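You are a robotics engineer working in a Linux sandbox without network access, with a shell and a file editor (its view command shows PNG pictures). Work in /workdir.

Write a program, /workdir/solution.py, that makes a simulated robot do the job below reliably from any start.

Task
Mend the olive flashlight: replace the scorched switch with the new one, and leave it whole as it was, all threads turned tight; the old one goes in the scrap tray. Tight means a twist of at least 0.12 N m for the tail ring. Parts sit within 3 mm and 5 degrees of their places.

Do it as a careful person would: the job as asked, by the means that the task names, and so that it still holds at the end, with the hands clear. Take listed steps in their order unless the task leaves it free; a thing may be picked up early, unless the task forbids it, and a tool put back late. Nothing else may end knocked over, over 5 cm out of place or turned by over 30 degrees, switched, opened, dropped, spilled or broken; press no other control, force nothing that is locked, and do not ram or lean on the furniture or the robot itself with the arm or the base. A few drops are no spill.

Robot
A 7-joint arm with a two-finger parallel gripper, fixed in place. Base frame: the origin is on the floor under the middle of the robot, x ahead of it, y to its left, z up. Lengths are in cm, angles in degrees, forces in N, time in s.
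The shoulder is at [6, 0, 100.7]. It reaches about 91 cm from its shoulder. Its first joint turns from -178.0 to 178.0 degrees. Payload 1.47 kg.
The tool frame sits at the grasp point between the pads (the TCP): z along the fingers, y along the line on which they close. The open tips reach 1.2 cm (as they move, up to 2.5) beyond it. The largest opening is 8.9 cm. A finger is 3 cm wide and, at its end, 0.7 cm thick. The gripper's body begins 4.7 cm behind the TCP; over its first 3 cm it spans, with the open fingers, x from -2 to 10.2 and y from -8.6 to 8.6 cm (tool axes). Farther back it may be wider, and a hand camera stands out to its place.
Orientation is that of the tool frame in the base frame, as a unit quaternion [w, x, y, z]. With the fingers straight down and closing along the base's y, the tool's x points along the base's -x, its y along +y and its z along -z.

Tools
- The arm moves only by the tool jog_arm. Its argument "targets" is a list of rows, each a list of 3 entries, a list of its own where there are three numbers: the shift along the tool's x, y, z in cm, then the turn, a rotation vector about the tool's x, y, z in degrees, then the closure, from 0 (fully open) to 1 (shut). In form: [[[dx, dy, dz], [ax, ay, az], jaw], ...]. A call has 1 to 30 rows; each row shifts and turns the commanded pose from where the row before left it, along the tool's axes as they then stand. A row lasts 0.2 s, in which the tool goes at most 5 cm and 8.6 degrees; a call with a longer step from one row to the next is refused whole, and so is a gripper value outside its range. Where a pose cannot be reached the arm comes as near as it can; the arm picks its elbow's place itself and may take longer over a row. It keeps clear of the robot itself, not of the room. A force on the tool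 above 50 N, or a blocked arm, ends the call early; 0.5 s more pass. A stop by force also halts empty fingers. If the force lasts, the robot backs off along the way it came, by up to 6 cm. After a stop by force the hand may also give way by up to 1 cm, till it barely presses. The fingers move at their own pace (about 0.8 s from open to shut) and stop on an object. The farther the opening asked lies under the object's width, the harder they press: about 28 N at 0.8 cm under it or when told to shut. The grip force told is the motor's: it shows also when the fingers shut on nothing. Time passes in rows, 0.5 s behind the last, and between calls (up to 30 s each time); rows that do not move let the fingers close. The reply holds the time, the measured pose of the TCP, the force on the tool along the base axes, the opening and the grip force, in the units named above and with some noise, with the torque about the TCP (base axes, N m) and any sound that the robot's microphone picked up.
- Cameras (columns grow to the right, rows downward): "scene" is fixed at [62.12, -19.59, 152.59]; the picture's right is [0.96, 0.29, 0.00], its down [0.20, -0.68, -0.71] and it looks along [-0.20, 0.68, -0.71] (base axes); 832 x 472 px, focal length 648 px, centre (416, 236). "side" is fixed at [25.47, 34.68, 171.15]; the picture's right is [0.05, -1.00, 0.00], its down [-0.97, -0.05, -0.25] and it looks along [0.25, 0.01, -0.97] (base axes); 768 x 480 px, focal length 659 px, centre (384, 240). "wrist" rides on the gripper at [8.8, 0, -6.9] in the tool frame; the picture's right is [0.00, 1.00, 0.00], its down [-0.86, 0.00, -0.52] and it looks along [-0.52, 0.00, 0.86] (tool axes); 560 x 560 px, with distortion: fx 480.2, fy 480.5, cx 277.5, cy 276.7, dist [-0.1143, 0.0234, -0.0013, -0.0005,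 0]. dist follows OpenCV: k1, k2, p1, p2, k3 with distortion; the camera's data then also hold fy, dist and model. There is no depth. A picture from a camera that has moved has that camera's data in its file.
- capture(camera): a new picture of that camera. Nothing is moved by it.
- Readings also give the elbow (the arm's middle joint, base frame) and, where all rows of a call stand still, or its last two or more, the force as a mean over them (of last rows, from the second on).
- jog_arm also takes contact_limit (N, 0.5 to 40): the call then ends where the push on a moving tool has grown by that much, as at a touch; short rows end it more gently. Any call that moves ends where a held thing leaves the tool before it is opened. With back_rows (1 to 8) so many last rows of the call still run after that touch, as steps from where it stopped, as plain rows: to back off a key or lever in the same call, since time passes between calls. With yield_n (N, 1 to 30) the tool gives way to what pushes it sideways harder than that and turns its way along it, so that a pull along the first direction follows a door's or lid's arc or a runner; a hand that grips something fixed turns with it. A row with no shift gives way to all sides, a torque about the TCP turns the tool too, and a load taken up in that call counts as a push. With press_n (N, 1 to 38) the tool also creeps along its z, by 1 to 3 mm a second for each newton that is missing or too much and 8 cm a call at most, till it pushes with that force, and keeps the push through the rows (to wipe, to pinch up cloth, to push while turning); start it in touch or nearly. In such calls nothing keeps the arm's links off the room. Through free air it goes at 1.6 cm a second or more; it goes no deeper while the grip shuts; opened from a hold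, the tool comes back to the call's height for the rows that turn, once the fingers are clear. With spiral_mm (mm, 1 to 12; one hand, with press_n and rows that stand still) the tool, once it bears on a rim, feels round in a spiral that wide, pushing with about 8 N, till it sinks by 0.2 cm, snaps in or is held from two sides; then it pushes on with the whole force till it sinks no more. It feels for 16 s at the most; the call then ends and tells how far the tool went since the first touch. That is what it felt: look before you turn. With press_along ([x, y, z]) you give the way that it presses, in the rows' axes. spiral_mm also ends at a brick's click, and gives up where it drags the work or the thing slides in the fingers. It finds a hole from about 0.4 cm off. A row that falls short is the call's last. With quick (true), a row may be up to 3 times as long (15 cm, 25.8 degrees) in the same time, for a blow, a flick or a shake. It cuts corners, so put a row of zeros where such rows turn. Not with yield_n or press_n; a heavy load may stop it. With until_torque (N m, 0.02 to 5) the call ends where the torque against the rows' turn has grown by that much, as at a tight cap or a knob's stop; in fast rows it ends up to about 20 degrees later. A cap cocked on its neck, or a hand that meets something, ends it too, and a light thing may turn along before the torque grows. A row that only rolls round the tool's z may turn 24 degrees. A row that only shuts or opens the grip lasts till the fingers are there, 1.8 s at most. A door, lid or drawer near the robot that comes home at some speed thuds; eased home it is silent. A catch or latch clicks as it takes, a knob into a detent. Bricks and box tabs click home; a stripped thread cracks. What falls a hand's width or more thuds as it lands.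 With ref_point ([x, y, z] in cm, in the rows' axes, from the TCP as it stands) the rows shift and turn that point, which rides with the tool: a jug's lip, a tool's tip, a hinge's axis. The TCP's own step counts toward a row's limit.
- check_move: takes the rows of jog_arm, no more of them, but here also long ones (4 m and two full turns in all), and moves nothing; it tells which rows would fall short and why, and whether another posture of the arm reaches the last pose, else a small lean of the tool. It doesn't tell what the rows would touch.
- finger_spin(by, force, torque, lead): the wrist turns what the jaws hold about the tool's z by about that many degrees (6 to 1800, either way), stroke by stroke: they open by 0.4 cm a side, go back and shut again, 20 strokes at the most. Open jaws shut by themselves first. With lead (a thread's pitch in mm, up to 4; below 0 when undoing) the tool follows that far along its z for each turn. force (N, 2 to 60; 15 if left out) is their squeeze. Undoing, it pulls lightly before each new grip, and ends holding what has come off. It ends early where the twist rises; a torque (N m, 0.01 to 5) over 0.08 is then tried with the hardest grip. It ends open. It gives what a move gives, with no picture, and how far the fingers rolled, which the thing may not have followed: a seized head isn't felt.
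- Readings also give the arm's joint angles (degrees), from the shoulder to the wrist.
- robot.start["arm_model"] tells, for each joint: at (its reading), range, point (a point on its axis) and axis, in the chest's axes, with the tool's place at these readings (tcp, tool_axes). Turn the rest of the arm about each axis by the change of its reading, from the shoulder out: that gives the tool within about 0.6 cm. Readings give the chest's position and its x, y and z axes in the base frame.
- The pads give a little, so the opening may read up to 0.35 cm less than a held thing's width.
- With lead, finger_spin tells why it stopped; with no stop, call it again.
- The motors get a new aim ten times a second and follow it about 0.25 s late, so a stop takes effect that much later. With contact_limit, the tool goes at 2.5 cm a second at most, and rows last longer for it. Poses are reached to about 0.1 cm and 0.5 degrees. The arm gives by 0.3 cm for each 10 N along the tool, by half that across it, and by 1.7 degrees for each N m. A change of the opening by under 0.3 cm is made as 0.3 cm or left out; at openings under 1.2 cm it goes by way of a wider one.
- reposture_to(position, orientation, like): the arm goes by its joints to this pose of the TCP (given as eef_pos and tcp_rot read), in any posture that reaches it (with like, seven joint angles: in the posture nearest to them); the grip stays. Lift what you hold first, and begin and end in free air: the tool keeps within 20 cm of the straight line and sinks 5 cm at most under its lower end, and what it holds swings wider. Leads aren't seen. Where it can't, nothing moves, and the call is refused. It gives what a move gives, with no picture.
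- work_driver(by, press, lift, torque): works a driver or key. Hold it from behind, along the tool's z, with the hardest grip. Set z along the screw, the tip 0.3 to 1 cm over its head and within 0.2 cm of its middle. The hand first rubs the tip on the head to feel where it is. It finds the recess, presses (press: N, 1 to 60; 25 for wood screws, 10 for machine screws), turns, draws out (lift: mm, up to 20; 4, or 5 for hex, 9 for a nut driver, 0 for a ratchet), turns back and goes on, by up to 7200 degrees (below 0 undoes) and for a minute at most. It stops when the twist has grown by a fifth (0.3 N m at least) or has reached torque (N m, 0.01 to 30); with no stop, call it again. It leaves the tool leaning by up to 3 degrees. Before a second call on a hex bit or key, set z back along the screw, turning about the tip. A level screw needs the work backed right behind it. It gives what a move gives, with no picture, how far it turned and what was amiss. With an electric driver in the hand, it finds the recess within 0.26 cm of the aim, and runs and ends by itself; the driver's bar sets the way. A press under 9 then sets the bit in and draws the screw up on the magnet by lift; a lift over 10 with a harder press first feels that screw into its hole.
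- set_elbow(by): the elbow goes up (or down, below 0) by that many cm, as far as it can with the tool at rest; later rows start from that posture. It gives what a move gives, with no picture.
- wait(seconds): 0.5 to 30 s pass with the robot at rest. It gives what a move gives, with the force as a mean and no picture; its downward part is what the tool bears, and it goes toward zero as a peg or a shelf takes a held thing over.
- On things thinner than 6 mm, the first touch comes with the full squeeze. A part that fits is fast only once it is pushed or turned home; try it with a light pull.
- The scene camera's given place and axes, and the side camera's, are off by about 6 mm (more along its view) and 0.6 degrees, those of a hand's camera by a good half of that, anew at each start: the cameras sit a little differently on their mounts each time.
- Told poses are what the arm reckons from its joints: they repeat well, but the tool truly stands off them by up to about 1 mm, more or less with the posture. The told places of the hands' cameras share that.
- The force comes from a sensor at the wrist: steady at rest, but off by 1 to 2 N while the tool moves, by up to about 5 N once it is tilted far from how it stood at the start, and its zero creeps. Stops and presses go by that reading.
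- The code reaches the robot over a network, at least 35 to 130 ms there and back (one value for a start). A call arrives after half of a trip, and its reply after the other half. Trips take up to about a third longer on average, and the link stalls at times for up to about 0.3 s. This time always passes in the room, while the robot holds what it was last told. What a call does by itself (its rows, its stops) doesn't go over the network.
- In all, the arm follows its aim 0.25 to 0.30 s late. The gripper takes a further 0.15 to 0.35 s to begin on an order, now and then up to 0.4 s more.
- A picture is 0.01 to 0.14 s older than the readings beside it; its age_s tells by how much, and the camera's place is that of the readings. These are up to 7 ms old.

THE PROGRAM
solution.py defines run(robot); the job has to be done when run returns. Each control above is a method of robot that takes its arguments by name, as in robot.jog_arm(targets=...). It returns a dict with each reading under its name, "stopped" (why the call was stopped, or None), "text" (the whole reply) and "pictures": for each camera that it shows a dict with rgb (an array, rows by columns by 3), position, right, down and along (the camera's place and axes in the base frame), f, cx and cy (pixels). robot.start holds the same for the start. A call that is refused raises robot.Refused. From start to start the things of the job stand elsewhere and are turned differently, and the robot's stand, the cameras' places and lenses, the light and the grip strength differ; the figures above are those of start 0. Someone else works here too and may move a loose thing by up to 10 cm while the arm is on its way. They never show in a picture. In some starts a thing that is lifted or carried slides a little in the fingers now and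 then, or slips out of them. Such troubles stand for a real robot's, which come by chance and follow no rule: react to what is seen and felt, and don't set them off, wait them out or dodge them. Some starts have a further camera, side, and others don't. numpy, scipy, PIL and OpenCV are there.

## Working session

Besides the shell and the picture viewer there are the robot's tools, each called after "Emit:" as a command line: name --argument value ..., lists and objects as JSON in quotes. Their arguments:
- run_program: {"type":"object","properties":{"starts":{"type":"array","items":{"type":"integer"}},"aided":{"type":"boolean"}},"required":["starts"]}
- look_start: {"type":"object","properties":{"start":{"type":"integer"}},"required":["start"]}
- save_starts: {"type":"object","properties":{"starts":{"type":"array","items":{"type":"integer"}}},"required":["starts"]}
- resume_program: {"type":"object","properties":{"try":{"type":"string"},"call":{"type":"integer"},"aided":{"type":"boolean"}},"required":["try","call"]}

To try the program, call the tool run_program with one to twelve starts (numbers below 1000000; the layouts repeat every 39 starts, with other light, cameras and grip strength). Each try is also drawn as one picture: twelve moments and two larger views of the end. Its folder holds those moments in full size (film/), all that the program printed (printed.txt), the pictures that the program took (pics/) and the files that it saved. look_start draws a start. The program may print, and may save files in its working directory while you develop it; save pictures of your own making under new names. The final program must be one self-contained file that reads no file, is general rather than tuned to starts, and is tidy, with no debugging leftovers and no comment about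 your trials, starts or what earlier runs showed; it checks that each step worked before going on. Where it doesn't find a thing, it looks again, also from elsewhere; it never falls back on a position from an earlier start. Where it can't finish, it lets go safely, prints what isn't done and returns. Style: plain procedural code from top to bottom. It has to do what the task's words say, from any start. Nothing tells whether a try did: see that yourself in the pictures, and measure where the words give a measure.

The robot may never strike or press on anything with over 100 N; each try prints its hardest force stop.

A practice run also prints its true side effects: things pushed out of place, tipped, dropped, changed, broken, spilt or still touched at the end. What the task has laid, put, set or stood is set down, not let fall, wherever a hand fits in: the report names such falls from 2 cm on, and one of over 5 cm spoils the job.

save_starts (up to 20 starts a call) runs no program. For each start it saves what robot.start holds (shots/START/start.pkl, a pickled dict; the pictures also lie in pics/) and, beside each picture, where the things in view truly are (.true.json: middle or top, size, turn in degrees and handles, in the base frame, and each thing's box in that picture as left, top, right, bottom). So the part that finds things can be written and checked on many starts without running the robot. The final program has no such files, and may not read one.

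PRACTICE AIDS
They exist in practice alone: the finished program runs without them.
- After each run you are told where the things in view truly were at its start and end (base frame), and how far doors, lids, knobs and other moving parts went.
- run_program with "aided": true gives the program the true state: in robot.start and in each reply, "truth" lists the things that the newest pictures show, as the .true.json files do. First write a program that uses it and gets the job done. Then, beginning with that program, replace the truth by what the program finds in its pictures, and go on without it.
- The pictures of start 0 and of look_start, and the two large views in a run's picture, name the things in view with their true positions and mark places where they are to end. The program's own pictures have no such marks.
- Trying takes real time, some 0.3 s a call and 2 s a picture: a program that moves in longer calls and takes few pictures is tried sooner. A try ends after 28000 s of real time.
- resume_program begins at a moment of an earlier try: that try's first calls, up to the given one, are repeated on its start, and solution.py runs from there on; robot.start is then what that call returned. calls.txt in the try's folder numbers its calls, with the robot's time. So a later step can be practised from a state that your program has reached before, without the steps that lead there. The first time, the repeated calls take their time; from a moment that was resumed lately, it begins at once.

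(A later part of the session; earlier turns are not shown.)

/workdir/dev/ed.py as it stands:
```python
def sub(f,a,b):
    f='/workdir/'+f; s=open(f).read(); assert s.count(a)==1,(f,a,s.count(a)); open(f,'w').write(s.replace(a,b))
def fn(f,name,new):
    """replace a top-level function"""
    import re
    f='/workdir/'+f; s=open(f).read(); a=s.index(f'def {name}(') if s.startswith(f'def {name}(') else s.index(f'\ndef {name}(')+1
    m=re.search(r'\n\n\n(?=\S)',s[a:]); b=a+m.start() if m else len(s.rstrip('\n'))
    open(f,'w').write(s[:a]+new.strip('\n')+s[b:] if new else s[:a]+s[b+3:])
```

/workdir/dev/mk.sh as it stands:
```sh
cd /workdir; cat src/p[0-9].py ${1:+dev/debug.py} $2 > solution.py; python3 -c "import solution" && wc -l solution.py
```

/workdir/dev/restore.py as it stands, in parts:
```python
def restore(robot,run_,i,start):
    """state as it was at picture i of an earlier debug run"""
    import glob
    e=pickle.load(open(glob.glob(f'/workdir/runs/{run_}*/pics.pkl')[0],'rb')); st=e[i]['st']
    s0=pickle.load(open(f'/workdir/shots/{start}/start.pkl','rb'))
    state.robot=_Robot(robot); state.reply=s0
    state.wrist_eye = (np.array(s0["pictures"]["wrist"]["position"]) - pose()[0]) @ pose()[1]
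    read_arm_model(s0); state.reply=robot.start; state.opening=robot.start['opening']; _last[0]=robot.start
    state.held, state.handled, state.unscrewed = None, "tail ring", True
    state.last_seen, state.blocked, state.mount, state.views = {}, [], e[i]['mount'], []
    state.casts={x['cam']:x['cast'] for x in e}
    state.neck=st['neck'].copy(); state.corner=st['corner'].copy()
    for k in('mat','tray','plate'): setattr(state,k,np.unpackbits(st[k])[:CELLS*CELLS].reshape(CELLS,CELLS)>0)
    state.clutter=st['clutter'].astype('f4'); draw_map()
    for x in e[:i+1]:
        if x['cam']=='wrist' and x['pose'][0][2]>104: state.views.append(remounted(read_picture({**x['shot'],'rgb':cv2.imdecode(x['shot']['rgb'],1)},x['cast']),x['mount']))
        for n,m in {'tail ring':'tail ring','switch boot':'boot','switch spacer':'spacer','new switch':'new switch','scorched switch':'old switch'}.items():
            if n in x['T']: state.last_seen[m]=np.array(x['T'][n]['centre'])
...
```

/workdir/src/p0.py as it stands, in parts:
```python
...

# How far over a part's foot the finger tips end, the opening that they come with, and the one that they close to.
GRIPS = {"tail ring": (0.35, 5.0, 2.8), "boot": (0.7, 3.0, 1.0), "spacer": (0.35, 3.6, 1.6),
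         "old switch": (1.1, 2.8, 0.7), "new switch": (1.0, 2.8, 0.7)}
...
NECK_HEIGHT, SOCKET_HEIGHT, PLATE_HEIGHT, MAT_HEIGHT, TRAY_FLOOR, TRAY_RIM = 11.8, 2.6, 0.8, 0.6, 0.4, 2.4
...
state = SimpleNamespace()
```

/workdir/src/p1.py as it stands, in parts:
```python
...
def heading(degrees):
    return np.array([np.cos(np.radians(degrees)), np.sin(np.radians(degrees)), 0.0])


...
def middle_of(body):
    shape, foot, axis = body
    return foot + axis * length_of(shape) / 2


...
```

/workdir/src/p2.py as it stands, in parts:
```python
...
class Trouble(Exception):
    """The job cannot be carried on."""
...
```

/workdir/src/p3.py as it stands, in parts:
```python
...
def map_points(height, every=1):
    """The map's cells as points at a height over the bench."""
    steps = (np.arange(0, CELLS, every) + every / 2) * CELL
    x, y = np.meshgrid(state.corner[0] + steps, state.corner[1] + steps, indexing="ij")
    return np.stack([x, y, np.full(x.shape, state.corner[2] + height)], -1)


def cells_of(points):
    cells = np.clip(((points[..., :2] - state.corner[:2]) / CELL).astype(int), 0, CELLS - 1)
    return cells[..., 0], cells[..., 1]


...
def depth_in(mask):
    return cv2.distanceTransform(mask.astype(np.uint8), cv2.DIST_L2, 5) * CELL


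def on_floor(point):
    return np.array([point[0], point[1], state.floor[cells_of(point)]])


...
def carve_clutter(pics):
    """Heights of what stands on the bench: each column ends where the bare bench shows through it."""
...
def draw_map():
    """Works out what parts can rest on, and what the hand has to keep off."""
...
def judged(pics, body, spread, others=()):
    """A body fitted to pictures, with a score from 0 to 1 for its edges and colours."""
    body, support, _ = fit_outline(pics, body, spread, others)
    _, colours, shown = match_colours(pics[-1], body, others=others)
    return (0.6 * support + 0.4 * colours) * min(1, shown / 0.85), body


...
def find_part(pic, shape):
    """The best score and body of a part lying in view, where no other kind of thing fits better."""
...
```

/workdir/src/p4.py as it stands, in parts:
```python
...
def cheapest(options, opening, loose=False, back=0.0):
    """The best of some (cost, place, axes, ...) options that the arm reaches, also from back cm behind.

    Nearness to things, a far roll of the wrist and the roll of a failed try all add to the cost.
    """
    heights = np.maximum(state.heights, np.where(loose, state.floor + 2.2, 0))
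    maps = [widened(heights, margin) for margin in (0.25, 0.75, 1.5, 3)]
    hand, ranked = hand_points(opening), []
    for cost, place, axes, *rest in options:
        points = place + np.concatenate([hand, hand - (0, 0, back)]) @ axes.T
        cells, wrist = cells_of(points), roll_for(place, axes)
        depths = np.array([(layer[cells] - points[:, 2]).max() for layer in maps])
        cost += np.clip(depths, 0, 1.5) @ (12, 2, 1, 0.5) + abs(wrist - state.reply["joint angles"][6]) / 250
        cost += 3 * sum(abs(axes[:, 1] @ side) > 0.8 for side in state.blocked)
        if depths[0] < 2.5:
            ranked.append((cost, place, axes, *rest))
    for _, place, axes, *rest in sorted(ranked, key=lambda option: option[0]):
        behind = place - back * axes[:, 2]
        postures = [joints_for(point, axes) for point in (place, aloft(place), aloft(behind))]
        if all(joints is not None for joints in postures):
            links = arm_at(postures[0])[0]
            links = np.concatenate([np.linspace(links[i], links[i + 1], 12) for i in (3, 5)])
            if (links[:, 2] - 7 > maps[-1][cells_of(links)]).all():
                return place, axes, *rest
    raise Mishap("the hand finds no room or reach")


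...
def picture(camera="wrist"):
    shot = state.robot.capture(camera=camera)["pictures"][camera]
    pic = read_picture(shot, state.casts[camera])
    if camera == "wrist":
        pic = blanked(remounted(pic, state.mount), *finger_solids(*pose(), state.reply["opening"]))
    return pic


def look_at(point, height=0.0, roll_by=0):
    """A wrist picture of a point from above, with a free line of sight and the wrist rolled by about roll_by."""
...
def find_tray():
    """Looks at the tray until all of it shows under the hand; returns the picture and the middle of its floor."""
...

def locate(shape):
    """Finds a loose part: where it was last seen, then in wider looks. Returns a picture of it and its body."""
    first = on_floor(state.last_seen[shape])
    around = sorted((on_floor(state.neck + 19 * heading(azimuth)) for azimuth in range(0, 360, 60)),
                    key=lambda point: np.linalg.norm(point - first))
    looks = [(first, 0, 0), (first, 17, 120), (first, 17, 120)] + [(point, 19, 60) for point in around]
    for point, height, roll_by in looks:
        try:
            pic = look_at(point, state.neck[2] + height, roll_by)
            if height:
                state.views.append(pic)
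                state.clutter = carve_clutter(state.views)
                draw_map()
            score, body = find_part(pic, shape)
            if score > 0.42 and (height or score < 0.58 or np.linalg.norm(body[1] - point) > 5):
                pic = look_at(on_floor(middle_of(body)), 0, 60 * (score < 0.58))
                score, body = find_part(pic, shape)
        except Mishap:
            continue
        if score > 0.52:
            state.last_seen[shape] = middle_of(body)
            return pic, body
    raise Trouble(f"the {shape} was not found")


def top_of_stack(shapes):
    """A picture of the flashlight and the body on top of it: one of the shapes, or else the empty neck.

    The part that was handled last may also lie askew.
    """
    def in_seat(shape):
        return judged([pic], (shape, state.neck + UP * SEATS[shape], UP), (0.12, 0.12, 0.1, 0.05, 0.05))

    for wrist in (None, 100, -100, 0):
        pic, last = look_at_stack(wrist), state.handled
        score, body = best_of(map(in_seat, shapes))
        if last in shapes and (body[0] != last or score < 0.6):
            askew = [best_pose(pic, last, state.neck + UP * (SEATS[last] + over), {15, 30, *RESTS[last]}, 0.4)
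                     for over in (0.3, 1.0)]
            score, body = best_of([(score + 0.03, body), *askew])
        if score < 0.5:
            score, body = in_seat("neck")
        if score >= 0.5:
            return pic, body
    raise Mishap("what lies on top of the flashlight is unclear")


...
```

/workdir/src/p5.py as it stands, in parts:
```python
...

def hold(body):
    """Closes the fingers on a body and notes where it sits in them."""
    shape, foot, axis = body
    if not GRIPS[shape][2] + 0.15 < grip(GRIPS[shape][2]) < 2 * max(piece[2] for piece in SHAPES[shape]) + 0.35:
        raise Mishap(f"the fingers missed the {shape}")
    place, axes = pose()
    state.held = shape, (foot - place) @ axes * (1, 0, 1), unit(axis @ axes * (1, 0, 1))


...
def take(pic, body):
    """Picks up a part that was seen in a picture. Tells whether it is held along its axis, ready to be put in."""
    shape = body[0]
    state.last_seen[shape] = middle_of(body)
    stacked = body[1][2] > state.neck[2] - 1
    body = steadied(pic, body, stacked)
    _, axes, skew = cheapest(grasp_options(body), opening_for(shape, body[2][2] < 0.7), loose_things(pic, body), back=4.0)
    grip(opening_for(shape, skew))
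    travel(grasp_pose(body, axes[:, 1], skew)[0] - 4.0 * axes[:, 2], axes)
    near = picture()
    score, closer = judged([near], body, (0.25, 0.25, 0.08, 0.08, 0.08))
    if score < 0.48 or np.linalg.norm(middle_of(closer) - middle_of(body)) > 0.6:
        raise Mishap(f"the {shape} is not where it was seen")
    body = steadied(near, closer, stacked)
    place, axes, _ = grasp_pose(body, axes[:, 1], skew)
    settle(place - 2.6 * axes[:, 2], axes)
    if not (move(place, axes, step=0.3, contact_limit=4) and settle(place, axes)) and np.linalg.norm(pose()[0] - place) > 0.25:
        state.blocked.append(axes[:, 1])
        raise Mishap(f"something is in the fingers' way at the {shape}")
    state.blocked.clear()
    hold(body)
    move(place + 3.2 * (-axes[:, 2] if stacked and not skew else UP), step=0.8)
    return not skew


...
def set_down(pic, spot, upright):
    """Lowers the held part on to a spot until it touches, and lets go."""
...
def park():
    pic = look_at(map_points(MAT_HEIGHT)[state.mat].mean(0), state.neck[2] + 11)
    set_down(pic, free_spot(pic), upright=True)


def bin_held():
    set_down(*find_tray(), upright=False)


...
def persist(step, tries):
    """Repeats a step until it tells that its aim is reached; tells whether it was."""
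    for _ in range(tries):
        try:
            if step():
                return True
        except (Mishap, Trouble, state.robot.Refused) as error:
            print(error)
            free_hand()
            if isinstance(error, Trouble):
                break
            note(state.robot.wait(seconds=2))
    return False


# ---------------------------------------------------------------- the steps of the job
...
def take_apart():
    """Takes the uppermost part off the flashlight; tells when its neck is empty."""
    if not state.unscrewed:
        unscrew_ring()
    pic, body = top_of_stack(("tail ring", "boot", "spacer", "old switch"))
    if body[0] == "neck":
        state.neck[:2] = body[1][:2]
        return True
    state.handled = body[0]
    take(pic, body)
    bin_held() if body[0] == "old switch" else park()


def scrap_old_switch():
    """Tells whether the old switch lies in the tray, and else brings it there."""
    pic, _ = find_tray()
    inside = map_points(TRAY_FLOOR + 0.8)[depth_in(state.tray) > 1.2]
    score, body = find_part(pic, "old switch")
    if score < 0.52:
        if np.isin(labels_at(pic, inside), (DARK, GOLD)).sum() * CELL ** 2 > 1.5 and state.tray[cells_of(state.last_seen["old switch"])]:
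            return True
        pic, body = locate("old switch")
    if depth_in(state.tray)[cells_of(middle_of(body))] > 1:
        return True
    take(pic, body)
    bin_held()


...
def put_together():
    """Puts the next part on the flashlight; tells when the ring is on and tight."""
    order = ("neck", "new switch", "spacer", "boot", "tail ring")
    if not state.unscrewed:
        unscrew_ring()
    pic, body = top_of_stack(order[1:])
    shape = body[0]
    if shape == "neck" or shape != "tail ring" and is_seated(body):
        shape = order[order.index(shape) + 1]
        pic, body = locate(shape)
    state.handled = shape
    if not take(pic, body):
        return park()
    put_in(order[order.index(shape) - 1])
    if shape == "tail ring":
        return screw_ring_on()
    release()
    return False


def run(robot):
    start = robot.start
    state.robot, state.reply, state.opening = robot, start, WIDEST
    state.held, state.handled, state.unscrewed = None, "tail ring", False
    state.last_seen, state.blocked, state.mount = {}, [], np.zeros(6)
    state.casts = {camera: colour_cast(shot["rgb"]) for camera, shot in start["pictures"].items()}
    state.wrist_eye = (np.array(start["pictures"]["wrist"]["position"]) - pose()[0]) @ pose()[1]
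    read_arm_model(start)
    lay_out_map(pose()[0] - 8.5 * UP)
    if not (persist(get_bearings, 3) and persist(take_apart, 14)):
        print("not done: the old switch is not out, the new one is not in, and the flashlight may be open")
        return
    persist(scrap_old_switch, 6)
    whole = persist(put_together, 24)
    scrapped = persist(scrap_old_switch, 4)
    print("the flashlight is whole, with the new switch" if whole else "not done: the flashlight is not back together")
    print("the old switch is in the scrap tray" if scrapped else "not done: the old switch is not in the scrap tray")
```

```bash
cd /workdir && grep -n "CHAOS\|PRINT\|TRUE\|judged take\|cheapest.*arr\|hold \|STOP\|settle\|find_part\|> take \|feel" runs/019_start17/log.txt | sed -n '/CHAOS new/,$p' | cut -c1-200 | head -90
```

```text
141:   CHAOS new switch at [46.73 48.6  96.48] neck [54.73 42.04 87.99]
143: PRINT the new switch slipped from the fingers
152:   find_part pic30 new switch = (0.74,(new switch,[44.72 43.54 76.33],[-0.12  0.53  0.84]))
155:   find_part pic31 new switch = (0.69,(new switch,[44.78 43.64 76.32],[-0.2   0.49  0.85]))
156:  TRUE new switch ([44.6, 44.2, 77.1], 33)
157:  > take pic31 (new switch,[44.78 43.64 76.32],[-0.2   0.49  0.85]) t 261.1 call 173
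159:   cheapest list 2.80 arr = ([44.04 45.47 79.53],z[ 0.2  -0.49 -0.85]y[0.98 0.16 0.14],0)
161:   judged take (0.50,(new switch,[44.74 43.65 76.33],[-0.17  0.51  0.84]))
163:   settle [43.63 46.91 81.68] z[ 0.17 -0.51 -0.84]y[0.98 0.15 0.12] = True at [43.6  47.   81.68] [0.0, 0.2, -0.2]
164: PRINT something is in the fingers' way at the new switch
173:   find_part pic34 new switch = (0.76,(new switch,[44.79 43.56 76.33],[-0.19  0.52  0.83]))
174:  TRUE new switch ([44.6, 44.2, 77.1], 33)
175:  > take pic34 (new switch,[44.79 43.56 76.33],[-0.19  0.52  0.83]) t 287.3 call 189
177:   cheapest list 2.80 arr = ([44.13 45.38 79.26],z[ 0.19 -0.52 -0.83]y[-0.94 -0.34  0.  ],0)
179:   judged take (0.74,(new switch,[44.75 43.58 76.34],[-0.17  0.53  0.83]))
181:   settle [43.68 46.82 81.45] z[ 0.17 -0.53 -0.83]y[-0.94 -0.33  0.01] = True at [43.71 46.87 81.43] [0.1, 0.1, -0.2]
182: PRINT something is in the fingers' way at the new switch
191:   find_part pic37 new switch = (0.64,(new switch,[44.86 43.46 76.32],[-0.19  0.51  0.84]))
192:  TRUE new switch ([44.6, 44.2, 77.1], 33)
193:  > take pic37 (new switch,[44.86 43.46 76.32],[-0.19  0.51  0.84]) t 313.6 call 205
195:   cheapest list 2.80 arr = ([44.2  45.24 79.27],z[ 0.19 -0.51 -0.84]y[-0.94 -0.35 -0.  ],0)
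197:   judged take (0.74,(new switch,[44.73 43.57 76.33],[-0.17  0.52  0.83]))
199:   settle [43.67 46.8  81.46] z[ 0.17 -0.52 -0.83]y[-0.94 -0.34  0.02] = True at [43.69 46.77 81.5 ] [0.1, 0.0, -0.1]
200: PRINT something is in the fingers' way at the new switch
209:   find_part pic40 new switch = (0.64,(new switch,[44.71 43.53 76.31],[-0.1   0.51  0.86]))
210:  TRUE new switch ([44.6, 44.2, 77.1], 33)
211:  > take pic40 (new switch,[44.71 43.53 76.31],[-0.1   0.51  0.86]) t 338.9 call 221
213:   cheapest list 2.80 arr = ([44.29 43.6  79.39],z[ 0.14  0.16 -0.98]y[ 0.99 -0.03  0.13],40)
215:   judged take (0.75,(new switch,[44.69 43.6  76.31],[-0.15  0.52  0.84]))
217:   settle [43.7  43.3  81.99] z[ 0.17  0.15 -0.97]y[ 0.99 -0.    0.17] = True at [43.66 43.22 82.02] [0.6, 0.2, 0.5]
218:   hold (new switch,[44.69 43.6  76.31],[-0.15  0.52  0.84]) = None held (new switch,[-0.62 -0.    3.5 ],[ 0.64  0.   -0.77])
223:   cheapest list 2.70 arr = ([43.4  45.47 79.87],z[ 0.17  0.62 -0.77]y[ 0.97 -0.26  0.  ])
224:   CHAOS new switch at [43.56 47.13 97.19] neck [54.73 42.04 87.99]
226: PRINT the new switch slipped from the fingers
235:   find_part pic44 new switch = (0.52,(new switch,[43.05 45.16 78.14],[ 0.06  0.91 -0.4 ]))
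238:   find_part pic45 new switch = (0.55,(new switch,[42.99 45.14 78.22],[ 0.07  0.88 -0.48]))
239:  TRUE new switch ([43.1, 46.1, 77.6], 119)
240:  > take pic45 (new switch,[42.99 45.14 78.22],[ 0.07  0.88 -0.48]) t 378.7 call 244
242:   cheapest list 3.80 arr = ([43.07 46.13 79.81],z[-0.03 -0.32 -0.95]y[ 1.   -0.08  0.  ],100)
244:   judged take (0.54,(new switch,[42.93 45.18 78.21],[ 0.08  0.88 -0.47]))
246:   settle [43.07 46.98 82.28] z[-0.02 -0.31 -0.95]y[ 1.   -0.08  0.  ] = True at [43.07 46.98 82.3 ] [0.2, 0.0, -0.1]
247:   settle [43.01 46.16 79.81] z[-0.02 -0.31 -0.95]y[ 1.   -0.08  0.  ] = True at [43.03 46.16 79.82] [0.0, 0.3, -0.2]
248:   hold (new switch,[42.93 45.18 78.21],[ 0.08  0.88 -0.47]) = None held (new switch,[-0.46 -0.    1.84],[0.99 0.   0.17])
253:   cheapest list 3.70 arr = ([42.11 47.79 79.67],z[ 0.56 -0.32 -0.77]y[-0.5  -0.87  0.  ])
254:   feel [42.11 47.79 78.87] 2 = True at [42.07 47.82 79.65] [0.3, 0.6, 0.3]
263:   find_part pic49 new switch = (0.47,(new switch,[46.74 44.19 78.2 ],[-0.78  0.41 -0.47]))
266:   find_part pic50 new switch = (0.00,None)
269:   find_part pic51 new switch = (0.00,None)
272:   find_part pic52 new switch = (0.49,(new switch,[46.8  44.26 77.61],[-0.77  0.42 -0.48]))
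275:   find_part pic53 new switch = (0.00,None)
278:   find_part pic54 new switch = (0.00,None)
281:   find_part pic55 new switch = (0.50,(new switch,[46.89 44.35 77.63],[-0.78  0.39 -0.49]))
284:   find_part pic56 new switch = (0.00,None)
287:   find_part pic57 new switch = (0.44,(new switch,[46.79 44.09 77.62],[-0.76  0.42 -0.5 ]))
290:   find_part pic58 new switch = (0.00,None)
293:   find_part pic59 new switch = (0.00,None)
296:   find_part pic60 new switch = (0.00,None)
299:   find_part pic61 new switch = (0.00,None)
300:  TRUE new switch ([46.0, 44.8, 77.0], 119)
301: PRINT the new switch was not found
308:  find_part pic62 old switch = (0.86,(old switch,[69.38 31.87 76.59],[-0.02 -0.    1.  ]))
309: PRINT not done: the flashlight is not back together
310: PRINT the old switch is in the scrap tray
```

```bash
cd /workdir && python3 - <<'E'
import sys; sys.path.insert(0,'dev')
from ed import *
sub('src/p0.py','''
# How far over a part's foot''','''
# The score from which a part counts as found; grey things with straight edges come close to the spacer's look.
FOUND = {"tail ring": 0.48, "boot": 0.48, "spacer": 0.6, "new switch": 0.43, "old switch": 0.48}

# How far over a part's foot''')
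fn('src/p4.py','locate','''
def locate(shape):
    """Finds a loose part: where it was last seen, then in wider looks. Returns a picture of it and its body."""
    first = on_floor(state.last_seen.get(shape, state.neck))
    around = sorted((on_floor(state.neck + 19 * heading(azimuth)) for azimuth in range(0, 360, 60)),
                    key=lambda point: np.linalg.norm(point - first))
    looks = [(first, 0, 0), (first, 17, 120), (first, 17, 120)] + [(point, 19, 60) for point in around]
    for point, height, roll_by in looks:
        try:
            pic = look_at(point, state.neck[2] + height, roll_by)
            if height:
                state.views.append(pic)
                state.clutter = carve_clutter(state.views)
                draw_map()
            score, body = find_part(pic, shape)
            doubtful = score < 0.62
            if score > FOUND[shape] - 0.07 and (doubtful or height or np.linalg.norm(body[1] - point) > 5):
                pic = look_at(on_floor(middle_of(body)), 0, 70 * doubtful)
                score, body = find_part(pic, shape)
        except Mishap:
            continue
        if score > FOUND[shape]:
            state.last_seen[shape] = middle_of(body)
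            return pic, body
    raise Trouble(f"the {shape} was not found")
''')
sub('src/p4.py','''        if score < 0.5:
            score, body = in_seat("neck")
        if score >= 0.5:''','''        if score < 0.48:
            score, body = in_seat("neck")
        if score >= 0.48:''')
sub('src/p5.py','''    near = picture()
    score, closer = judged([near], body, (0.25, 0.25, 0.08, 0.08, 0.08))
    if score < 0.48 or''','''    state.tried.append(axes[:, 1])
    near = picture()
    score, closer = judged([near], body, (0.25, 0.25, 0.08, 0.08, 0.08))
    if score < 0.44 or''')
sub('src/p5.py','''        state.blocked.append(axes[:, 1])
''','')
sub('src/p5.py','''    state.blocked.clear()
    hold(body)
''','''    hold(body)
    state.tried.clear()
''')
sub('src/p5.py','state.blocked, state.mount','state.tried, state.mount')
sub('src/p4.py','state.blocked','state.tried')
sub('dev/restore.py','state.blocked','state.tried')
sub('dev/restore.py','"tail ring", True','"tail ring", True; state.binned=False')
sub('src/p5.py','''    set_down(*find_tray(), upright=False)
''','''    state.binned = False
    set_down(*find_tray(), upright=False)
    state.binned = True
''')
fn('src/p5.py','scrap_old_switch','''
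def scrap_old_switch():
    """Tells whether the old switch was set down in the tray and lies there, and else brings it there."""
    pic, _ = find_tray()
    score, body = find_part(pic, "old switch")
    if score < 0.62:
        pic, body = locate("old switch")
    if state.binned and depth_in(state.tray)[cells_of(middle_of(body))] > 1:
        return True
    take(pic, body)
    bin_held()
    return False
''')
sub('src/p5.py','''    bin_held() if body[0] == "old switch" else park()
''','''    if body[0] == "old switch":
        bin_held()
    else:
        park()
    return False
''')
sub('src/p5.py','''        return park()
''','''        park()
        return False
''')
sub('src/p5.py','''state.held, state.handled, state.unscrewed = None, "tail ring", False''','''state.held, state.handled, state.unscrewed, state.binned = None, "tail ring", False, False''')
sub('src/p5.py','look_at(map_points(MAT_HEIGHT)[state.mat].mean(0), state.neck[2] + 11)','look_at(map_points(MAT_HEIGHT)[state.mat].mean(0))')
E
sh dev/mk.sh d
```

```text
1320 solution.py
```

```bash
cd /workdir && python3 - <<'E'
import sys; sys.path.insert(0,'dev')
from ed import *
sub('src/p5.py','''    state.binned = False
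    set_down(*find_tray()''','''    set_down(*find_tray()''')
sub('src/p5.py','''    take(pic, body)
    bin_held()
    return False''','''    state.binned = False
    take(pic, body)
    bin_held()
    return False''')
sub('src/p5.py','''    for _ in range(tries):
        try:
            if step():''','''    state.tried.clear()
    for _ in range(tries):
        try:
            if step():''')
E
sh dev/mk.sh d
```

```text
1321 solution.py
```

Emit:
run_program --starts '[84,87,88,93,96,101,102,104,107,108,110,111]' --aided true

```text
start 84: the program ran to its end; ended at 455 s after 269 calls; force stops 0; side effects: none; picture: runs/020_start84/film.png
truly, at the start (base frame, cm): new switch middle [37.3, 57.5, 77.1], turned -99.0 degrees; switch boot middle [54.8, 42.1, 90.4], turned -45.0 degrees; tail ring middle [54.8, 42.1, 89.1], turned -45.0 degrees; scrap top [67.2, 32.0, 76.5], turned -41.0 degrees
truly, at the end (base frame, cm): new switch middle [54.8, 42.1, 88.9], turned -121.0 degrees; switch boot middle [54.8, 42.0, 90.4], turned -42.0 degrees; tail ring middle [54.8, 42.1, 89.1], turned 67.0 degrees; scorched switch middle [67.4, 32.4, 77.5], turned -57.0 degrees; scrap top [67.2, 32.0, 76.5], turned -41.0 degrees; alcohol bottle cap middle [78.5, 45.3, 89.4], turned -35.0 degrees; scrap tray middle [67.2, 32.0, 77.3], turned -41.0 degrees; olive flashlight middle [54.8, 42.1, 82.8], turned -45.0 degrees; alcohol bottle middle [78.5, 45.3, 83.0], turned -35.0 degrees; fume fan rotor middle [89.5, 44.9, 86.2], turned to 0.0 degrees (shut 0.0, open 360.0); fume fan switch middle [83.6, 44.4, 77.8], turned to -12.0 degrees (shut -12.0, open 12.0); fume fan middle [89.8, 44.6, 84.5], turned -135.0 degrees; lab beaker middle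 [79.2, 55.9, 80.8], turned -45.0 degrees; repair board middle [45.0, 51.7, 76.8], turned -47.0 degrees; soldering iron cord middle [63.1, 63.2, 76.7]; solder station power switch middle [76.5, 63.2, 79.4], turned to -12.0 degrees (shut -12.0, open 12.0)
truly, parts that move: solder station heat dial turns from -120 (shut) to 120 (open) degrees: -120 at the start, -120 to -120 on the way, -120 at the end; solder station power switch turns from -12 (shut) to 12 (open) degrees: -12 at the start, -12 to -12 on the way, -12 at the end; fume fan switch turns from -12 (shut) to 12 (open) degrees: -12 at the start, -12 to -12 on the way, -12 at the end; fume fan rotor turns from 0 (shut) to 360 (open) degrees: 0 at the start, 0 to 0 on the way, 0 at the end; top drawer unit drawer slides from 0 (shut) to 455 (open) mm: 0 at the start, 0 to 0 on the way, 0 at the end

start 87: the program ran to its end; ended at 586 s after 335 calls; force stops 0; side effects: none; picture: runs/020_start87/film.png
truly, at the start (base frame, cm): new switch middle [39.1, 57.1, 77.7], turned 175.0 degrees; switch boot middle [51.2, 45.6, 90.4], turned -45.0 degrees; tail ring middle [51.2, 45.6, 89.1], turned -45.0 degrees; scrap top [59.9, 35.4, 76.5], turned -37.0 degrees
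truly, at the end (base frame, cm): new switch middle [51.2, 45.6, 88.9], turned 155.0 degrees; switch boot middle [51.2, 45.6, 90.4], turned -60.0 degrees; tail ring middle [51.2, 45.6, 89.1], turned 68.0 degrees; scorched switch middle [60.2, 35.8, 77.5], turned -29.0 degrees; scrap top [59.9, 35.4, 76.5], turned -37.0 degrees; alcohol bottle cap middle [74.9, 48.8, 89.4], turned -35.0 degrees; olive flashlight middle [51.2, 45.6, 82.8], turned -45.0 degrees; scrap tray middle [59.9, 35.4, 77.3], turned -37.0 degrees; alcohol bottle middle [74.9, 48.8, 83.0], turned -35.0 degrees; fume fan middle [86.2, 48.1, 84.5], turned -135.0 degrees; lab beaker middle [75.6, 59.4, 80.8], turned -45.0 degrees; repair board middle [41.8, 54.3, 76.8], turned -56.0 degrees; soldering iron cord middle [59.6, 66.8, 76.7]; solder station power switch middle [72.9, 66.8, 79.4], turned to -12.0 degrees (shut -12.0, open 12.0); solder station heat dial middle [70.0, 68.5, 79.5], turned to -120.0 degrees (shut -120.0, open 120.0)
truly, parts that move: solder station heat dial turns from -120 (shut) to 120 (open) degrees: -120 at the start, -120 to -120 on the way, -120 at the end; solder station power switch turns from -12 (shut) to 12 (open) degrees: -12 at the start, -12 to -12 on the way, -12 at the end; fume fan rotor turns from 0 (shut) to 360 (open) degrees: 0 at the start, 0 to 0 on the way, 0 at the end; top drawer unit drawer slides from 0 (shut) to 455 (open) mm: 0 at the start, 0 to 0 on the way, 0 at the end

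start 88: the program ran to its end; ended at 471 s after 271 calls; force stops 0; side effects: none; picture: runs/020_start88/film.png
truly, at the start (base frame, cm): new switch middle [56.7, 42.8, 77.7], turned 103.0 degrees; switch boot middle [65.4, 31.5, 90.4], turned -45.0 degrees; tail ring middle [65.4, 31.5, 89.1], turned -45.0 degrees; scrap top [76.2, 24.6, 76.5], turned -51.0 degrees
truly, at the end (base frame, cm): new switch middle [65.4, 31.5, 88.9], turned 89.0 degrees; switch boot middle [65.4, 31.5, 90.4], turned -28.0 degrees; tail ring middle [65.4, 31.5, 89.1], turned -67.0 degrees; scorched switch middle [76.1, 24.6, 77.5], turned 165.0 degrees; scrap top [76.2, 24.6, 76.5], turned -51.0 degrees; olive flashlight middle [65.4, 31.5, 82.8], turned -45.0 degrees; alcohol bottle cap middle [89.1, 34.6, 89.4], turned -35.0 degrees; scrap tray middle [76.2, 24.6, 77.3], turned -51.0 degrees; alcohol bottle middle [89.1, 34.6, 83.0], turned -35.0 degrees; fume fan rotor middle [100.1, 34.2, 86.2], turned to 0.0 degrees (shut 0.0, open 360.0); fume fan switch middle [94.2, 33.7, 77.8], turned to -12.0 degrees (shut -12.0, open 12.0); fume fan middle [100.4, 33.9, 84.5], turned -135.0 degrees; lab beaker middle [89.8, 45.3, 80.8], turned -45.0 degrees; repair board middle [51.8, 42.5, 76.8], turned -53.0 degrees; soldering iron cord middle [73.8, 52.6, 76.7]; solder station power switch middle [87.1, 52.6, 79.4], turned to -12.0 degrees (shut -12.0, open 12.0)
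truly, parts that move: solder station heat dial turns from -120 (shut) to 120 (open) degrees: -120 at the start, -120 to -120 on the way, -120 at the end; fume fan switch turns from -12 (shut) to 12 (open) degrees: -12 at the start, -12 to -12 on the way, -12 at the end; solder station power switch turns from -12 (shut) to 12 (open) degrees: -12 at the start, -12 to -12 on the way, -12 at the end; fume fan rotor turns from 0 (shut) to 360 (open) degrees: 0 at the start, 0 to 0 on the way, 0 at the end

start 93: the program ran to its end; ended at 531 s after 301 calls; force stops 0; side effects: none; picture: runs/020_start93/film.png
truly, at the start (base frame, cm): new switch middle [27.4, 47.7, 77.7], turned 44.0 degrees; switch boot middle [40.6, 35.0, 90.4], turned -45.0 degrees; tail ring middle [40.6, 35.0, 89.1], turned -45.0 degrees; scrap top [51.9, 28.6, 76.5], turned -36.0 degrees; repair board middle [29.9, 47.0, 76.8], turned -27.0 degrees; olive flashlight middle [40.6, 35.0, 82.8], turned -45.0 degrees
truly, at the end (base frame, cm): new switch middle [40.6, 35.0, 88.9], turned 20.0 degrees; switch boot middle [40.6, 35.0, 90.4], turned -32.0 degrees; tail ring middle [40.6, 35.0, 89.1], turned 174.0 degrees; scorched switch middle [52.3, 29.3, 77.5], turned -74.0 degrees; scrap top [51.9, 28.6, 76.5], turned -36.0 degrees; alcohol bottle cap middle [64.3, 38.2, 89.4], turned -35.0 degrees; olive flashlight middle [40.6, 35.0, 82.8], turned -46.0 degrees; scrap tray middle [51.9, 28.6, 77.3], turned -36.0 degrees; alcohol bottle middle [64.3, 38.2, 83.0], turned -35.0 degrees; fume fan middle [75.6, 37.5, 84.5], turned -135.0 degrees; lab beaker middle [65.0, 48.8, 80.8], turned -45.0 degrees; soldering iron cord middle [49.0, 56.2, 76.7];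 solder station heat dial middle [59.4, 57.9, 79.5], turned to -120.0 degrees (shut -120.0, open 120.0); repair board middle [29.9, 47.0, 76.8], turned -27.0 degrees; solder station middle [63.6, 63.7, 79.5], turned -45.0 degrees; red plug middle [80.6, 5.7, 74.6], turned -45.0 degrees
truly, parts that move: solder station heat dial turns from -120 (shut) to 120 (open) degrees: -120 at the start, -120 to -120 on the way, -120 at the end; fume fan rotor turns from 0 (shut) to 360 (open) degrees: 0 at the start, 0 to 0 on the way, 0 at the end; solder station power switch turns from -12 (shut) to 12 (open) degrees: -12 at the start, -12 to -12 on the way, -12 at the end

start 96: the program ran to its end; ended at 510 s after 275 calls; force stops 0; side effects: none; picture: runs/020_start96/film.png
truly, at the start (base frame, cm): new switch middle [45.2, 37.3, 77.7], turned 144.0 degrees; switch boot middle [58.3, 31.5, 90.4], turned -45.0 degrees; tail ring middle [58.3, 31.5, 89.1], turned -45.0 degrees; scrap top [68.1, 18.3, 76.5], turned -9.0 degrees; olive flashlight middle [58.3, 31.5, 82.8], turned -45.0 degrees
truly, at the end (base frame, cm): new switch middle [58.3, 31.5, 88.9], turned 129.0 degrees; switch boot middle [58.3, 31.5, 90.4], turned -31.0 degrees; tail ring middle [58.3, 31.5, 89.1], turned -165.0 degrees; scorched switch middle [68.3, 18.6, 77.5], turned -59.0 degrees; scrap top [68.1, 18.3, 76.5], turned -9.0 degrees; scrap tray middle [68.1, 18.3, 77.3], turned -9.0 degrees; alcohol bottle cap middle [82.0, 34.7, 89.4], turned -35.0 degrees; olive flashlight middle [58.3, 31.5, 82.8], turned -46.0 degrees; alcohol bottle middle [82.0, 34.7, 83.0], turned -35.0 degrees; fume fan rotor middle [93.0, 34.3, 86.2], turned to 0.0 degrees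 (shut 0.0, open 360.0); fume fan middle [93.3, 34.0, 84.5], turned -135.0 degrees; lab beaker middle [82.7, 45.3, 80.8], turned -45.0 degrees; repair board middle [46.0, 43.2, 76.8], turned -41.0 degrees; soldering iron cord middle [66.7, 52.6, 76.7]; solder station power switch middle [80.0, 52.6, 79.4], turned to -12.0 degrees (shut -12.0, open 12.0); solder station heat dial middle [77.1, 54.4, 79.5], turned to -120.0 degrees (shut -120.0, open 120.0)
truly, parts that move: fume fan rotor turns from 0 (shut) to 360 (open) degrees: 0 at the start, 0 to 0 on the way, 0 at the end; solder station heat dial turns from -120 (shut) to 120 (open) degrees: -120 at the start, -120 to -120 on the way, -120 at the end; solder station power switch turns from -12 (shut) to 12 (open) degrees: -12 at the start, -12 to -12 on the way, -12 at the end; top drawer unit drawer slides from 0 (shut) to 455 (open) mm: 0 at the start, 0 to 0 on the way, 0 at the end

start 101: the program ran to its end; ended at 486 s after 274 calls; force stops 0; side effects: none; picture: runs/020_start101/film.png
truly, at the start (base frame, cm): new switch middle [63.7, 27.6, 77.1], turned -66.0 degrees; switch boot middle [54.8, 20.9, 90.4], turned -45.0 degrees; tail ring middle [54.8, 20.9, 89.1], turned -45.0 degrees; scrap top [68.2, 16.8, 76.5], turned -30.0 degrees
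truly, at the end (base frame, cm): switch boot middle [54.8, 20.9, 90.4], turned -52.0 degrees; tail ring middle [54.8, 20.9, 89.1], turned 123.0 degrees; scorched switch middle [68.0, 17.0, 77.5], turned -103.0 degrees; scrap top [68.2, 16.8, 76.5], turned -30.0 degrees; alcohol bottle cap middle [78.5, 24.1, 89.4], turned -35.0 degrees; alcohol bottle middle [78.5, 24.1, 83.0], turned -35.0 degrees; olive flashlight middle [54.8, 20.9, 82.8], turned -45.0 degrees; scrap tray middle [68.2, 16.8, 77.3], turned -30.0 degrees; fume fan middle [89.8, 23.4, 84.5], turned -135.0 degrees; lab beaker middle [79.2, 34.7, 80.8], turned -45.0 degrees; solder station power switch middle [76.5, 42.0, 79.4], turned to -12.0 degrees (shut -12.0, open 12.0); solder station heat dial middle [73.5, 43.8, 79.5], turned to -120.0 degrees (shut -120.0, open 120.0); soldering iron cord middle [63.1, 42.0, 76.7]; repair board middle [48.5, 33.8, 76.8], turned -38.0 degrees; solder station middle [77.8, 49.5, 79.5], turned -45.0 degrees; soldering iron middle [61.8, 57.6, 80.7], turned 45.0 degrees
truly, parts that move: solder station heat dial turns from -120 (shut) to 120 (open) degrees: -120 at the start, -120 to -120 on the way, -120 at the end; solder station power switch turns from -12 (shut) to 12 (open) degrees: -12 at the start, -12 to -12 on the way, -12 at the end; fume fan rotor turns from 0 (shut) to 360 (open) degrees: 0 at the start, 0 to 0 on the way, 0 at the end

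start 102: the program ran to its end; ended at 484 s after 273 calls; force stops 0; side effects: none; picture: runs/020_start102/film.png
truly, at the start (base frame, cm): new switch middle [39.2, 48.9, 77.7], turned -5.0 degrees; switch boot middle [51.3, 38.6, 90.4], turned -45.0 degrees; tail ring middle [51.3, 38.6, 89.1], turned -45.0 degrees; scrap top [59.6, 26.1, 76.5], turned -28.0 degrees
truly, at the end (base frame, cm): new switch middle [51.3, 38.5, 88.9], turned -22.0 degrees; switch boot middle [51.3, 38.5, 90.4], turned -49.0 degrees; tail ring middle [51.3, 38.5, 89.1], turned 6.0 degrees; scorched switch middle [59.9, 26.8, 77.5], turned -57.0 degrees; scrap top [59.6, 26.1, 76.5], turned -28.0 degrees; scrap tray middle [59.6, 26.1, 77.3], turned -28.0 degrees; olive flashlight middle [51.3, 38.5, 82.8], turned -45.0 degrees; fume fan middle [86.3, 41.0, 84.5], turned -135.0 degrees; repair board middle [42.3, 50.3, 76.8], turned -25.0 degrees; soldering iron cord middle [59.6, 59.7, 76.7]; solder station power switch middle [72.9, 59.7, 79.4], turned to -12.0 degrees (shut -12.0, open 12.0); solder station heat dial middle [70.0, 61.4, 79.5], turned to -120.0 degrees (shut -120.0, open 120.0); red plug middle [91.2, 9.2, 74.6], turned -45.0 degrees
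truly, parts that move: solder station heat dial turns from -120 (shut) to 120 (open) degrees: -120 at the start, -120 to -120 on the way, -120 at the end; fume fan rotor turns from 0 (shut) to 360 (open) degrees: 0 at the start, 0 to 0 on the way, 0 at the end; solder station power switch turns from -12 (shut) to 12 (open) degrees: -12 at the start, -12 to -12 on the way, -12 at the end; top drawer unit drawer slides from 0 (shut) to 455 (open) mm: 0 at the start, 0 to 0 on the way, 0 at the end

start 104: the program ran to its end; ended at 494 s after 276 calls; force stops 0; side effects: none; picture: runs/020_start104/film.png
truly, at the start (base frame, cm): new switch middle [54.2, 45.2, 77.1], turned 47.0 degrees; switch boot middle [47.7, 35.0, 90.4], turned -45.0 degrees; tail ring middle [47.7, 35.0, 89.1], turned -45.0 degrees; scrap top [61.6, 27.1, 76.5], turned -28.0 degrees; repair board middle [36.1, 44.5, 76.8], turned -59.0 degrees; olive flashlight middle [47.7, 35.0, 82.8], turned -45.0 degrees
truly, at the end (base frame, cm): new switch middle [47.7, 35.0, 88.9], turned 40.0 degrees; switch boot middle [47.7, 35.0, 90.4], turned -46.0 degrees; tail ring middle [47.7, 35.0, 89.1], turned -112.0 degrees; scorched switch middle [61.7, 27.3, 77.5], turned -58.0 degrees; scrap top [61.6, 27.1, 76.5], turned -28.0 degrees; alcohol bottle cap middle [71.4, 38.2, 89.4], turned -35.0 degrees; scrap tray middle [61.6, 27.1, 77.3], turned -28.0 degrees; alcohol bottle middle [71.4, 38.2, 83.0], turned -35.0 degrees; olive flashlight middle [47.7, 35.0, 82.8], turned -45.0 degrees; fume fan rotor middle [82.4, 37.8, 86.2], turned to 0.0 degrees (shut 0.0, open 360.0); fume fan middle [82.7, 37.5, 84.5], turned -135.0 degrees; fume fan switch middle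 [76.5, 37.3, 77.8], turned to -12.0 degrees (shut -12.0, open 12.0); lab beaker middle [72.1, 48.8, 80.8], turned -45.0 degrees; solder station power switch middle [69.4, 56.2, 79.4], turned to -12.0 degrees (shut -12.0, open 12.0); solder station heat dial middle [66.5, 57.9, 79.5], turned to -120.0 degrees (shut -120.0, open 120.0); soldering iron cord middle [56.1, 56.2, 76.7]
truly, parts that move: solder station heat dial turns from -120 (shut) to 120 (open) degrees: -120 at the start, -120 to -120 on the way, -120 at the end; solder station power switch turns from -12 (shut) to 12 (open) degrees: -12 at the start, -12 to -12 on the way, -12 at the end; fume fan switch turns from -12 (shut) to 12 (open) degrees: -12 at the start, -12 to -12 on the way, -12 at the end; fume fan rotor turns from 0 (shut) to 360 (open) degrees: 0 at the start, 0 to 0 on the way, 0 at the end

start 107: the program ran to its end; ended at 518 s after 271 calls; force stops 0; side effects: none; picture: runs/020_start107/film.png
truly, at the start (base frame, cm): new switch middle [44.8, 53.0, 77.1], turned 125.0 degrees; switch boot middle [47.7, 35.0, 90.4], turned -45.0 degrees; tail ring middle [47.7, 35.0, 89.1], turned -45.0 degrees; scrap top [56.8, 25.2, 76.5], turned -31.0 degrees; scrap tray middle [56.8, 25.2, 77.3], turned -31.0 degrees; olive flashlight middle [47.7, 35.0, 82.8], turned -45.0 degrees
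truly, at the end (base frame, cm): new switch middle [47.7, 35.0, 88.9], turned 110.0 degrees; switch boot middle [47.7, 35.0, 90.4], turned -56.0 degrees; tail ring middle [47.7, 35.0, 89.1], turned -111.0 degrees; scorched switch middle [56.9, 26.0, 77.5], turned -59.0 degrees; scrap top [56.8, 25.2, 76.5], turned -31.0 degrees; alcohol bottle cap middle [71.4, 38.2, 89.4], turned -35.0 degrees; olive flashlight middle [47.7, 35.0, 82.8], turned -45.0 degrees; scrap tray middle [56.8, 25.2, 77.3], turned -31.0 degrees; alcohol bottle middle [71.4, 38.2, 83.0], turned -35.0 degrees; fume fan switch middle [76.5, 37.3, 77.8], turned to -12.0 degrees (shut -12.0, open 12.0); fume fan middle [82.7, 37.5, 84.5], turned -135.0 degrees; lab beaker middle [72.1, 48.8, 80.8], turned -45.0 degrees; repair board middle [37.8, 43.1, 76.8], turned -56.0 degrees; soldering iron cord middle [56.1, 56.2, 76.7]; solder station power switch middle [69.4, 56.2, 79.4], turned to -12.0 degrees (shut -12.0, open 12.0); solder station heat dial middle [66.5, 57.9, 79.5], turned to -120.0 degrees (shut -120.0, open 120.0)
truly, parts that move: solder station heat dial turns from -120 (shut) to 120 (open) degrees: -120 at the start, -120 to -120 on the way, -120 at the end; fume fan switch turns from -12 (shut) to 12 (open) degrees: -12 at the start, -12 to -12 on the way, -12 at the end; solder station power switch turns from -12 (shut) to 12 (open) degrees: -12 at the start, -12 to -12 on the way, -12 at the end; fume fan rotor turns from 0 (shut) to 360 (open) degrees: 0 at the start, 0 to 0 on the way, 0 at the end; top drawer unit drawer slides from 0 (shut) to 455 (open) mm: 0 at the start, 0 to 0 on the way, 0 at the end

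start 108: the program ran to its end; ended at 469 s after 276 calls; force stops 0; side effects: none; picture: runs/020_start108/film.png
truly, at the start (base frame, cm): new switch middle [39.2, 48.1, 77.7], turned 152.0 degrees; switch boot middle [44.2, 38.6, 90.4], turned -45.0 degrees; tail ring middle [44.2, 38.6, 89.1], turned -45.0 degrees; scrap top [54.8, 26.3, 76.5], turned -58.0 degrees
truly, at the end (base frame, cm): switch boot middle [44.1, 38.5, 90.4], turned -53.0 degrees; tail ring middle [44.2, 38.5, 89.1], turned 9.0 degrees; scorched switch middle [54.9, 26.5, 77.5], turned -59.0 degrees; scrap top [54.8, 26.3, 76.5], turned -58.0 degrees; alcohol bottle cap middle [67.9, 41.7, 89.4], turned -35.0 degrees; scrap tray middle [54.8, 26.3, 77.3], turned -58.0 degrees; olive flashlight middle [44.2, 38.5, 82.8], turned -45.0 degrees; alcohol bottle middle [67.9, 41.7, 83.0], turned -35.0 degrees; fume fan rotor middle [78.9, 41.3, 86.2], turned to 0.0 degrees (shut 0.0, open 360.0); fume fan switch middle [73.0, 40.8, 77.8], turned to -12.0 degrees (shut -12.0, open 12.0); fume fan middle [79.2, 41.0, 84.5], turned -135.0 degrees; lab beaker middle [68.6, 52.4, 80.8], turned -45.0 degrees; repair board middle [33.6, 48.0, 76.8], turned -51.0 degrees; solder station power switch middle [65.9, 59.7, 79.4], turned to -12.0 degrees (shut -12.0, open 12.0); soldering iron cord middle [52.5, 59.7, 76.7]; solder station heat dial middle [62.9, 61.4, 79.5], turned to -120.0 degrees (shut -120.0, open 120.0)
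truly, parts that move: solder station heat dial turns from -120 (shut) to 120 (open) degrees: -120 at the start, -120 to -120 on the way, -120 at the end; fume fan rotor turns from 0 (shut) to 360 (open) degrees: 0 at the start, 0 to 0 on the way, 0 at the end; solder station power switch turns from -12 (shut) to 12 (open) degrees: -12 at the start, -12 to -12 on the way, -12 at the end; fume fan switch turns from -12 (shut) to 12 (open) degrees: -12 at the start, -12 to -12 on the way, -12 at the end; top drawer unit drawer slides from 0 (shut) to 455 (open) mm: 0 at the start, 0 to 0 on the way, 0 at the end

start 110: the program ran to its end; ended at 525 s after 273 calls; force stops 0; side effects: none; picture: runs/020_start110/film.png
truly, at the start (base frame, cm): new switch middle [52.5, 45.9, 77.1], turned -19.0 degrees; switch boot middle [54.8, 28.0, 90.4], turned -45.0 degrees; tail ring middle [54.8, 28.0, 89.1], turned -45.0 degrees; scrap top [68.1, 23.1, 76.5], turned -46.0 degrees
truly, at the end (base frame, cm): new switch middle [54.8, 27.9, 88.9], turned -36.0 degrees; switch boot middle [54.8, 27.9, 90.4], turned -30.0 degrees; tail ring middle [54.8, 28.0, 89.1], turned -92.0 degrees; scorched switch middle [68.2, 23.2, 77.5], turned -105.0 degrees; scrap top [68.1, 23.1, 76.5], turned -46.0 degrees; alcohol bottle cap middle [78.5, 31.1, 89.4], turned -35.0 degrees; alcohol bottle middle [78.5, 31.1, 83.0], turned -35.0 degrees; olive flashlight middle [54.8, 28.0, 82.8], turned -44.0 degrees; scrap tray middle [68.1, 23.1, 77.3], turned -46.0 degrees; fume fan middle [89.8, 30.4, 84.5], turned -135.0 degrees; lab beaker middle [79.2, 41.8, 80.8], turned -45.0 degrees; solder station heat dial middle [73.5, 50.8, 79.5], turned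 to -120.0 degrees (shut -120.0, open 120.0); soldering iron cord middle [63.1, 49.1, 76.7]; repair board middle [45.1, 35.1, 76.8], turned -44.0 degrees; solder station middle [77.8, 56.6, 79.5], turned -45.0 degrees; soldering iron middle [61.8, 64.7, 80.7], turned 45.0 degrees
truly, parts that move: solder station heat dial turns from -120 (shut) to 120 (open) degrees: -120 at the start, -120 to -120 on the way, -120 at the end; solder station power switch turns from -12 (shut) to 12 (open) degrees: -12 at the start, -12 to -12 on the way, -12 at the end; fume fan rotor turns from 0 (shut) to 360 (open) degrees: 0 at the start, 0 to 0 on the way, 0 at the end

start 111: the program ran to its end; ended at 495 s after 297 calls; force stops 0; side effects: none; picture: runs/020_start111/film.png
truly, at the start (base frame, cm): new switch middle [46.7, 60.7, 77.1], turned 137.0 degrees; switch boot middle [51.3, 38.5, 90.4], turned -45.0 degrees; tail ring middle [51.3, 38.5, 89.1], turned -45.0 degrees; scrap top [59.4, 26.0, 76.5], turned -40.0 degrees
truly, at the end (base frame, cm): new switch middle [51.2, 38.5, 88.9], turned 72.0 degrees; switch boot middle [51.3, 38.5, 90.4], turned -52.0 degrees; tail ring middle [51.3, 38.5, 89.1], turned 21.0 degrees; scorched switch middle [59.8, 26.3, 77.5], turned -74.0 degrees; scrap top [59.4, 26.0, 76.5], turned -40.0 degrees; scrap tray middle [59.4, 26.0, 77.3], turned -40.0 degrees; olive flashlight middle [51.3, 38.5, 82.8], turned -45.0 degrees; alcohol bottle cap middle [75.0, 41.7, 89.4], turned -35.0 degrees; alcohol bottle middle [75.0, 41.7, 83.0], turned -35.0 degrees; fume fan rotor middle [86.0, 41.3, 86.2], turned to 0.0 degrees (shut 0.0, open 360.0); fume fan switch middle [80.1, 40.8, 77.8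], turned to -12.0 degrees (shut -12.0, open 12.0); fume fan middle [86.3, 41.0, 84.5], turned -135.0 degrees; lab beaker middle [75.7, 52.3, 80.8], turned -45.0 degrees; repair board middle [39.6, 49.7, 76.8], turned -55.0 degrees; soldering iron cord middle [59.6, 59.7, 76.7]; solder station power switch middle [73.0, 59.7, 79.4], turned to -12.0 degrees (shut -12.0, open 12.0)
truly, parts that move: fume fan rotor turns from 0 (shut) to 360 (open) degrees: 0 at the start, 0 to 0 on the way, 0 at the end; solder station heat dial turns from -120 (shut) to 120 (open) degrees: -120 at the start, -120 to -120 on the way, -120 at the end; solder station power switch turns from -12 (shut) to 12 (open) degrees: -12 at the start, -12 to -12 on the way, -12 at the end; fume fan switch turns from -12 (shut) to 12 (open) degrees: -12 at the start, -12 to -12 on the way, -12 at the end
```

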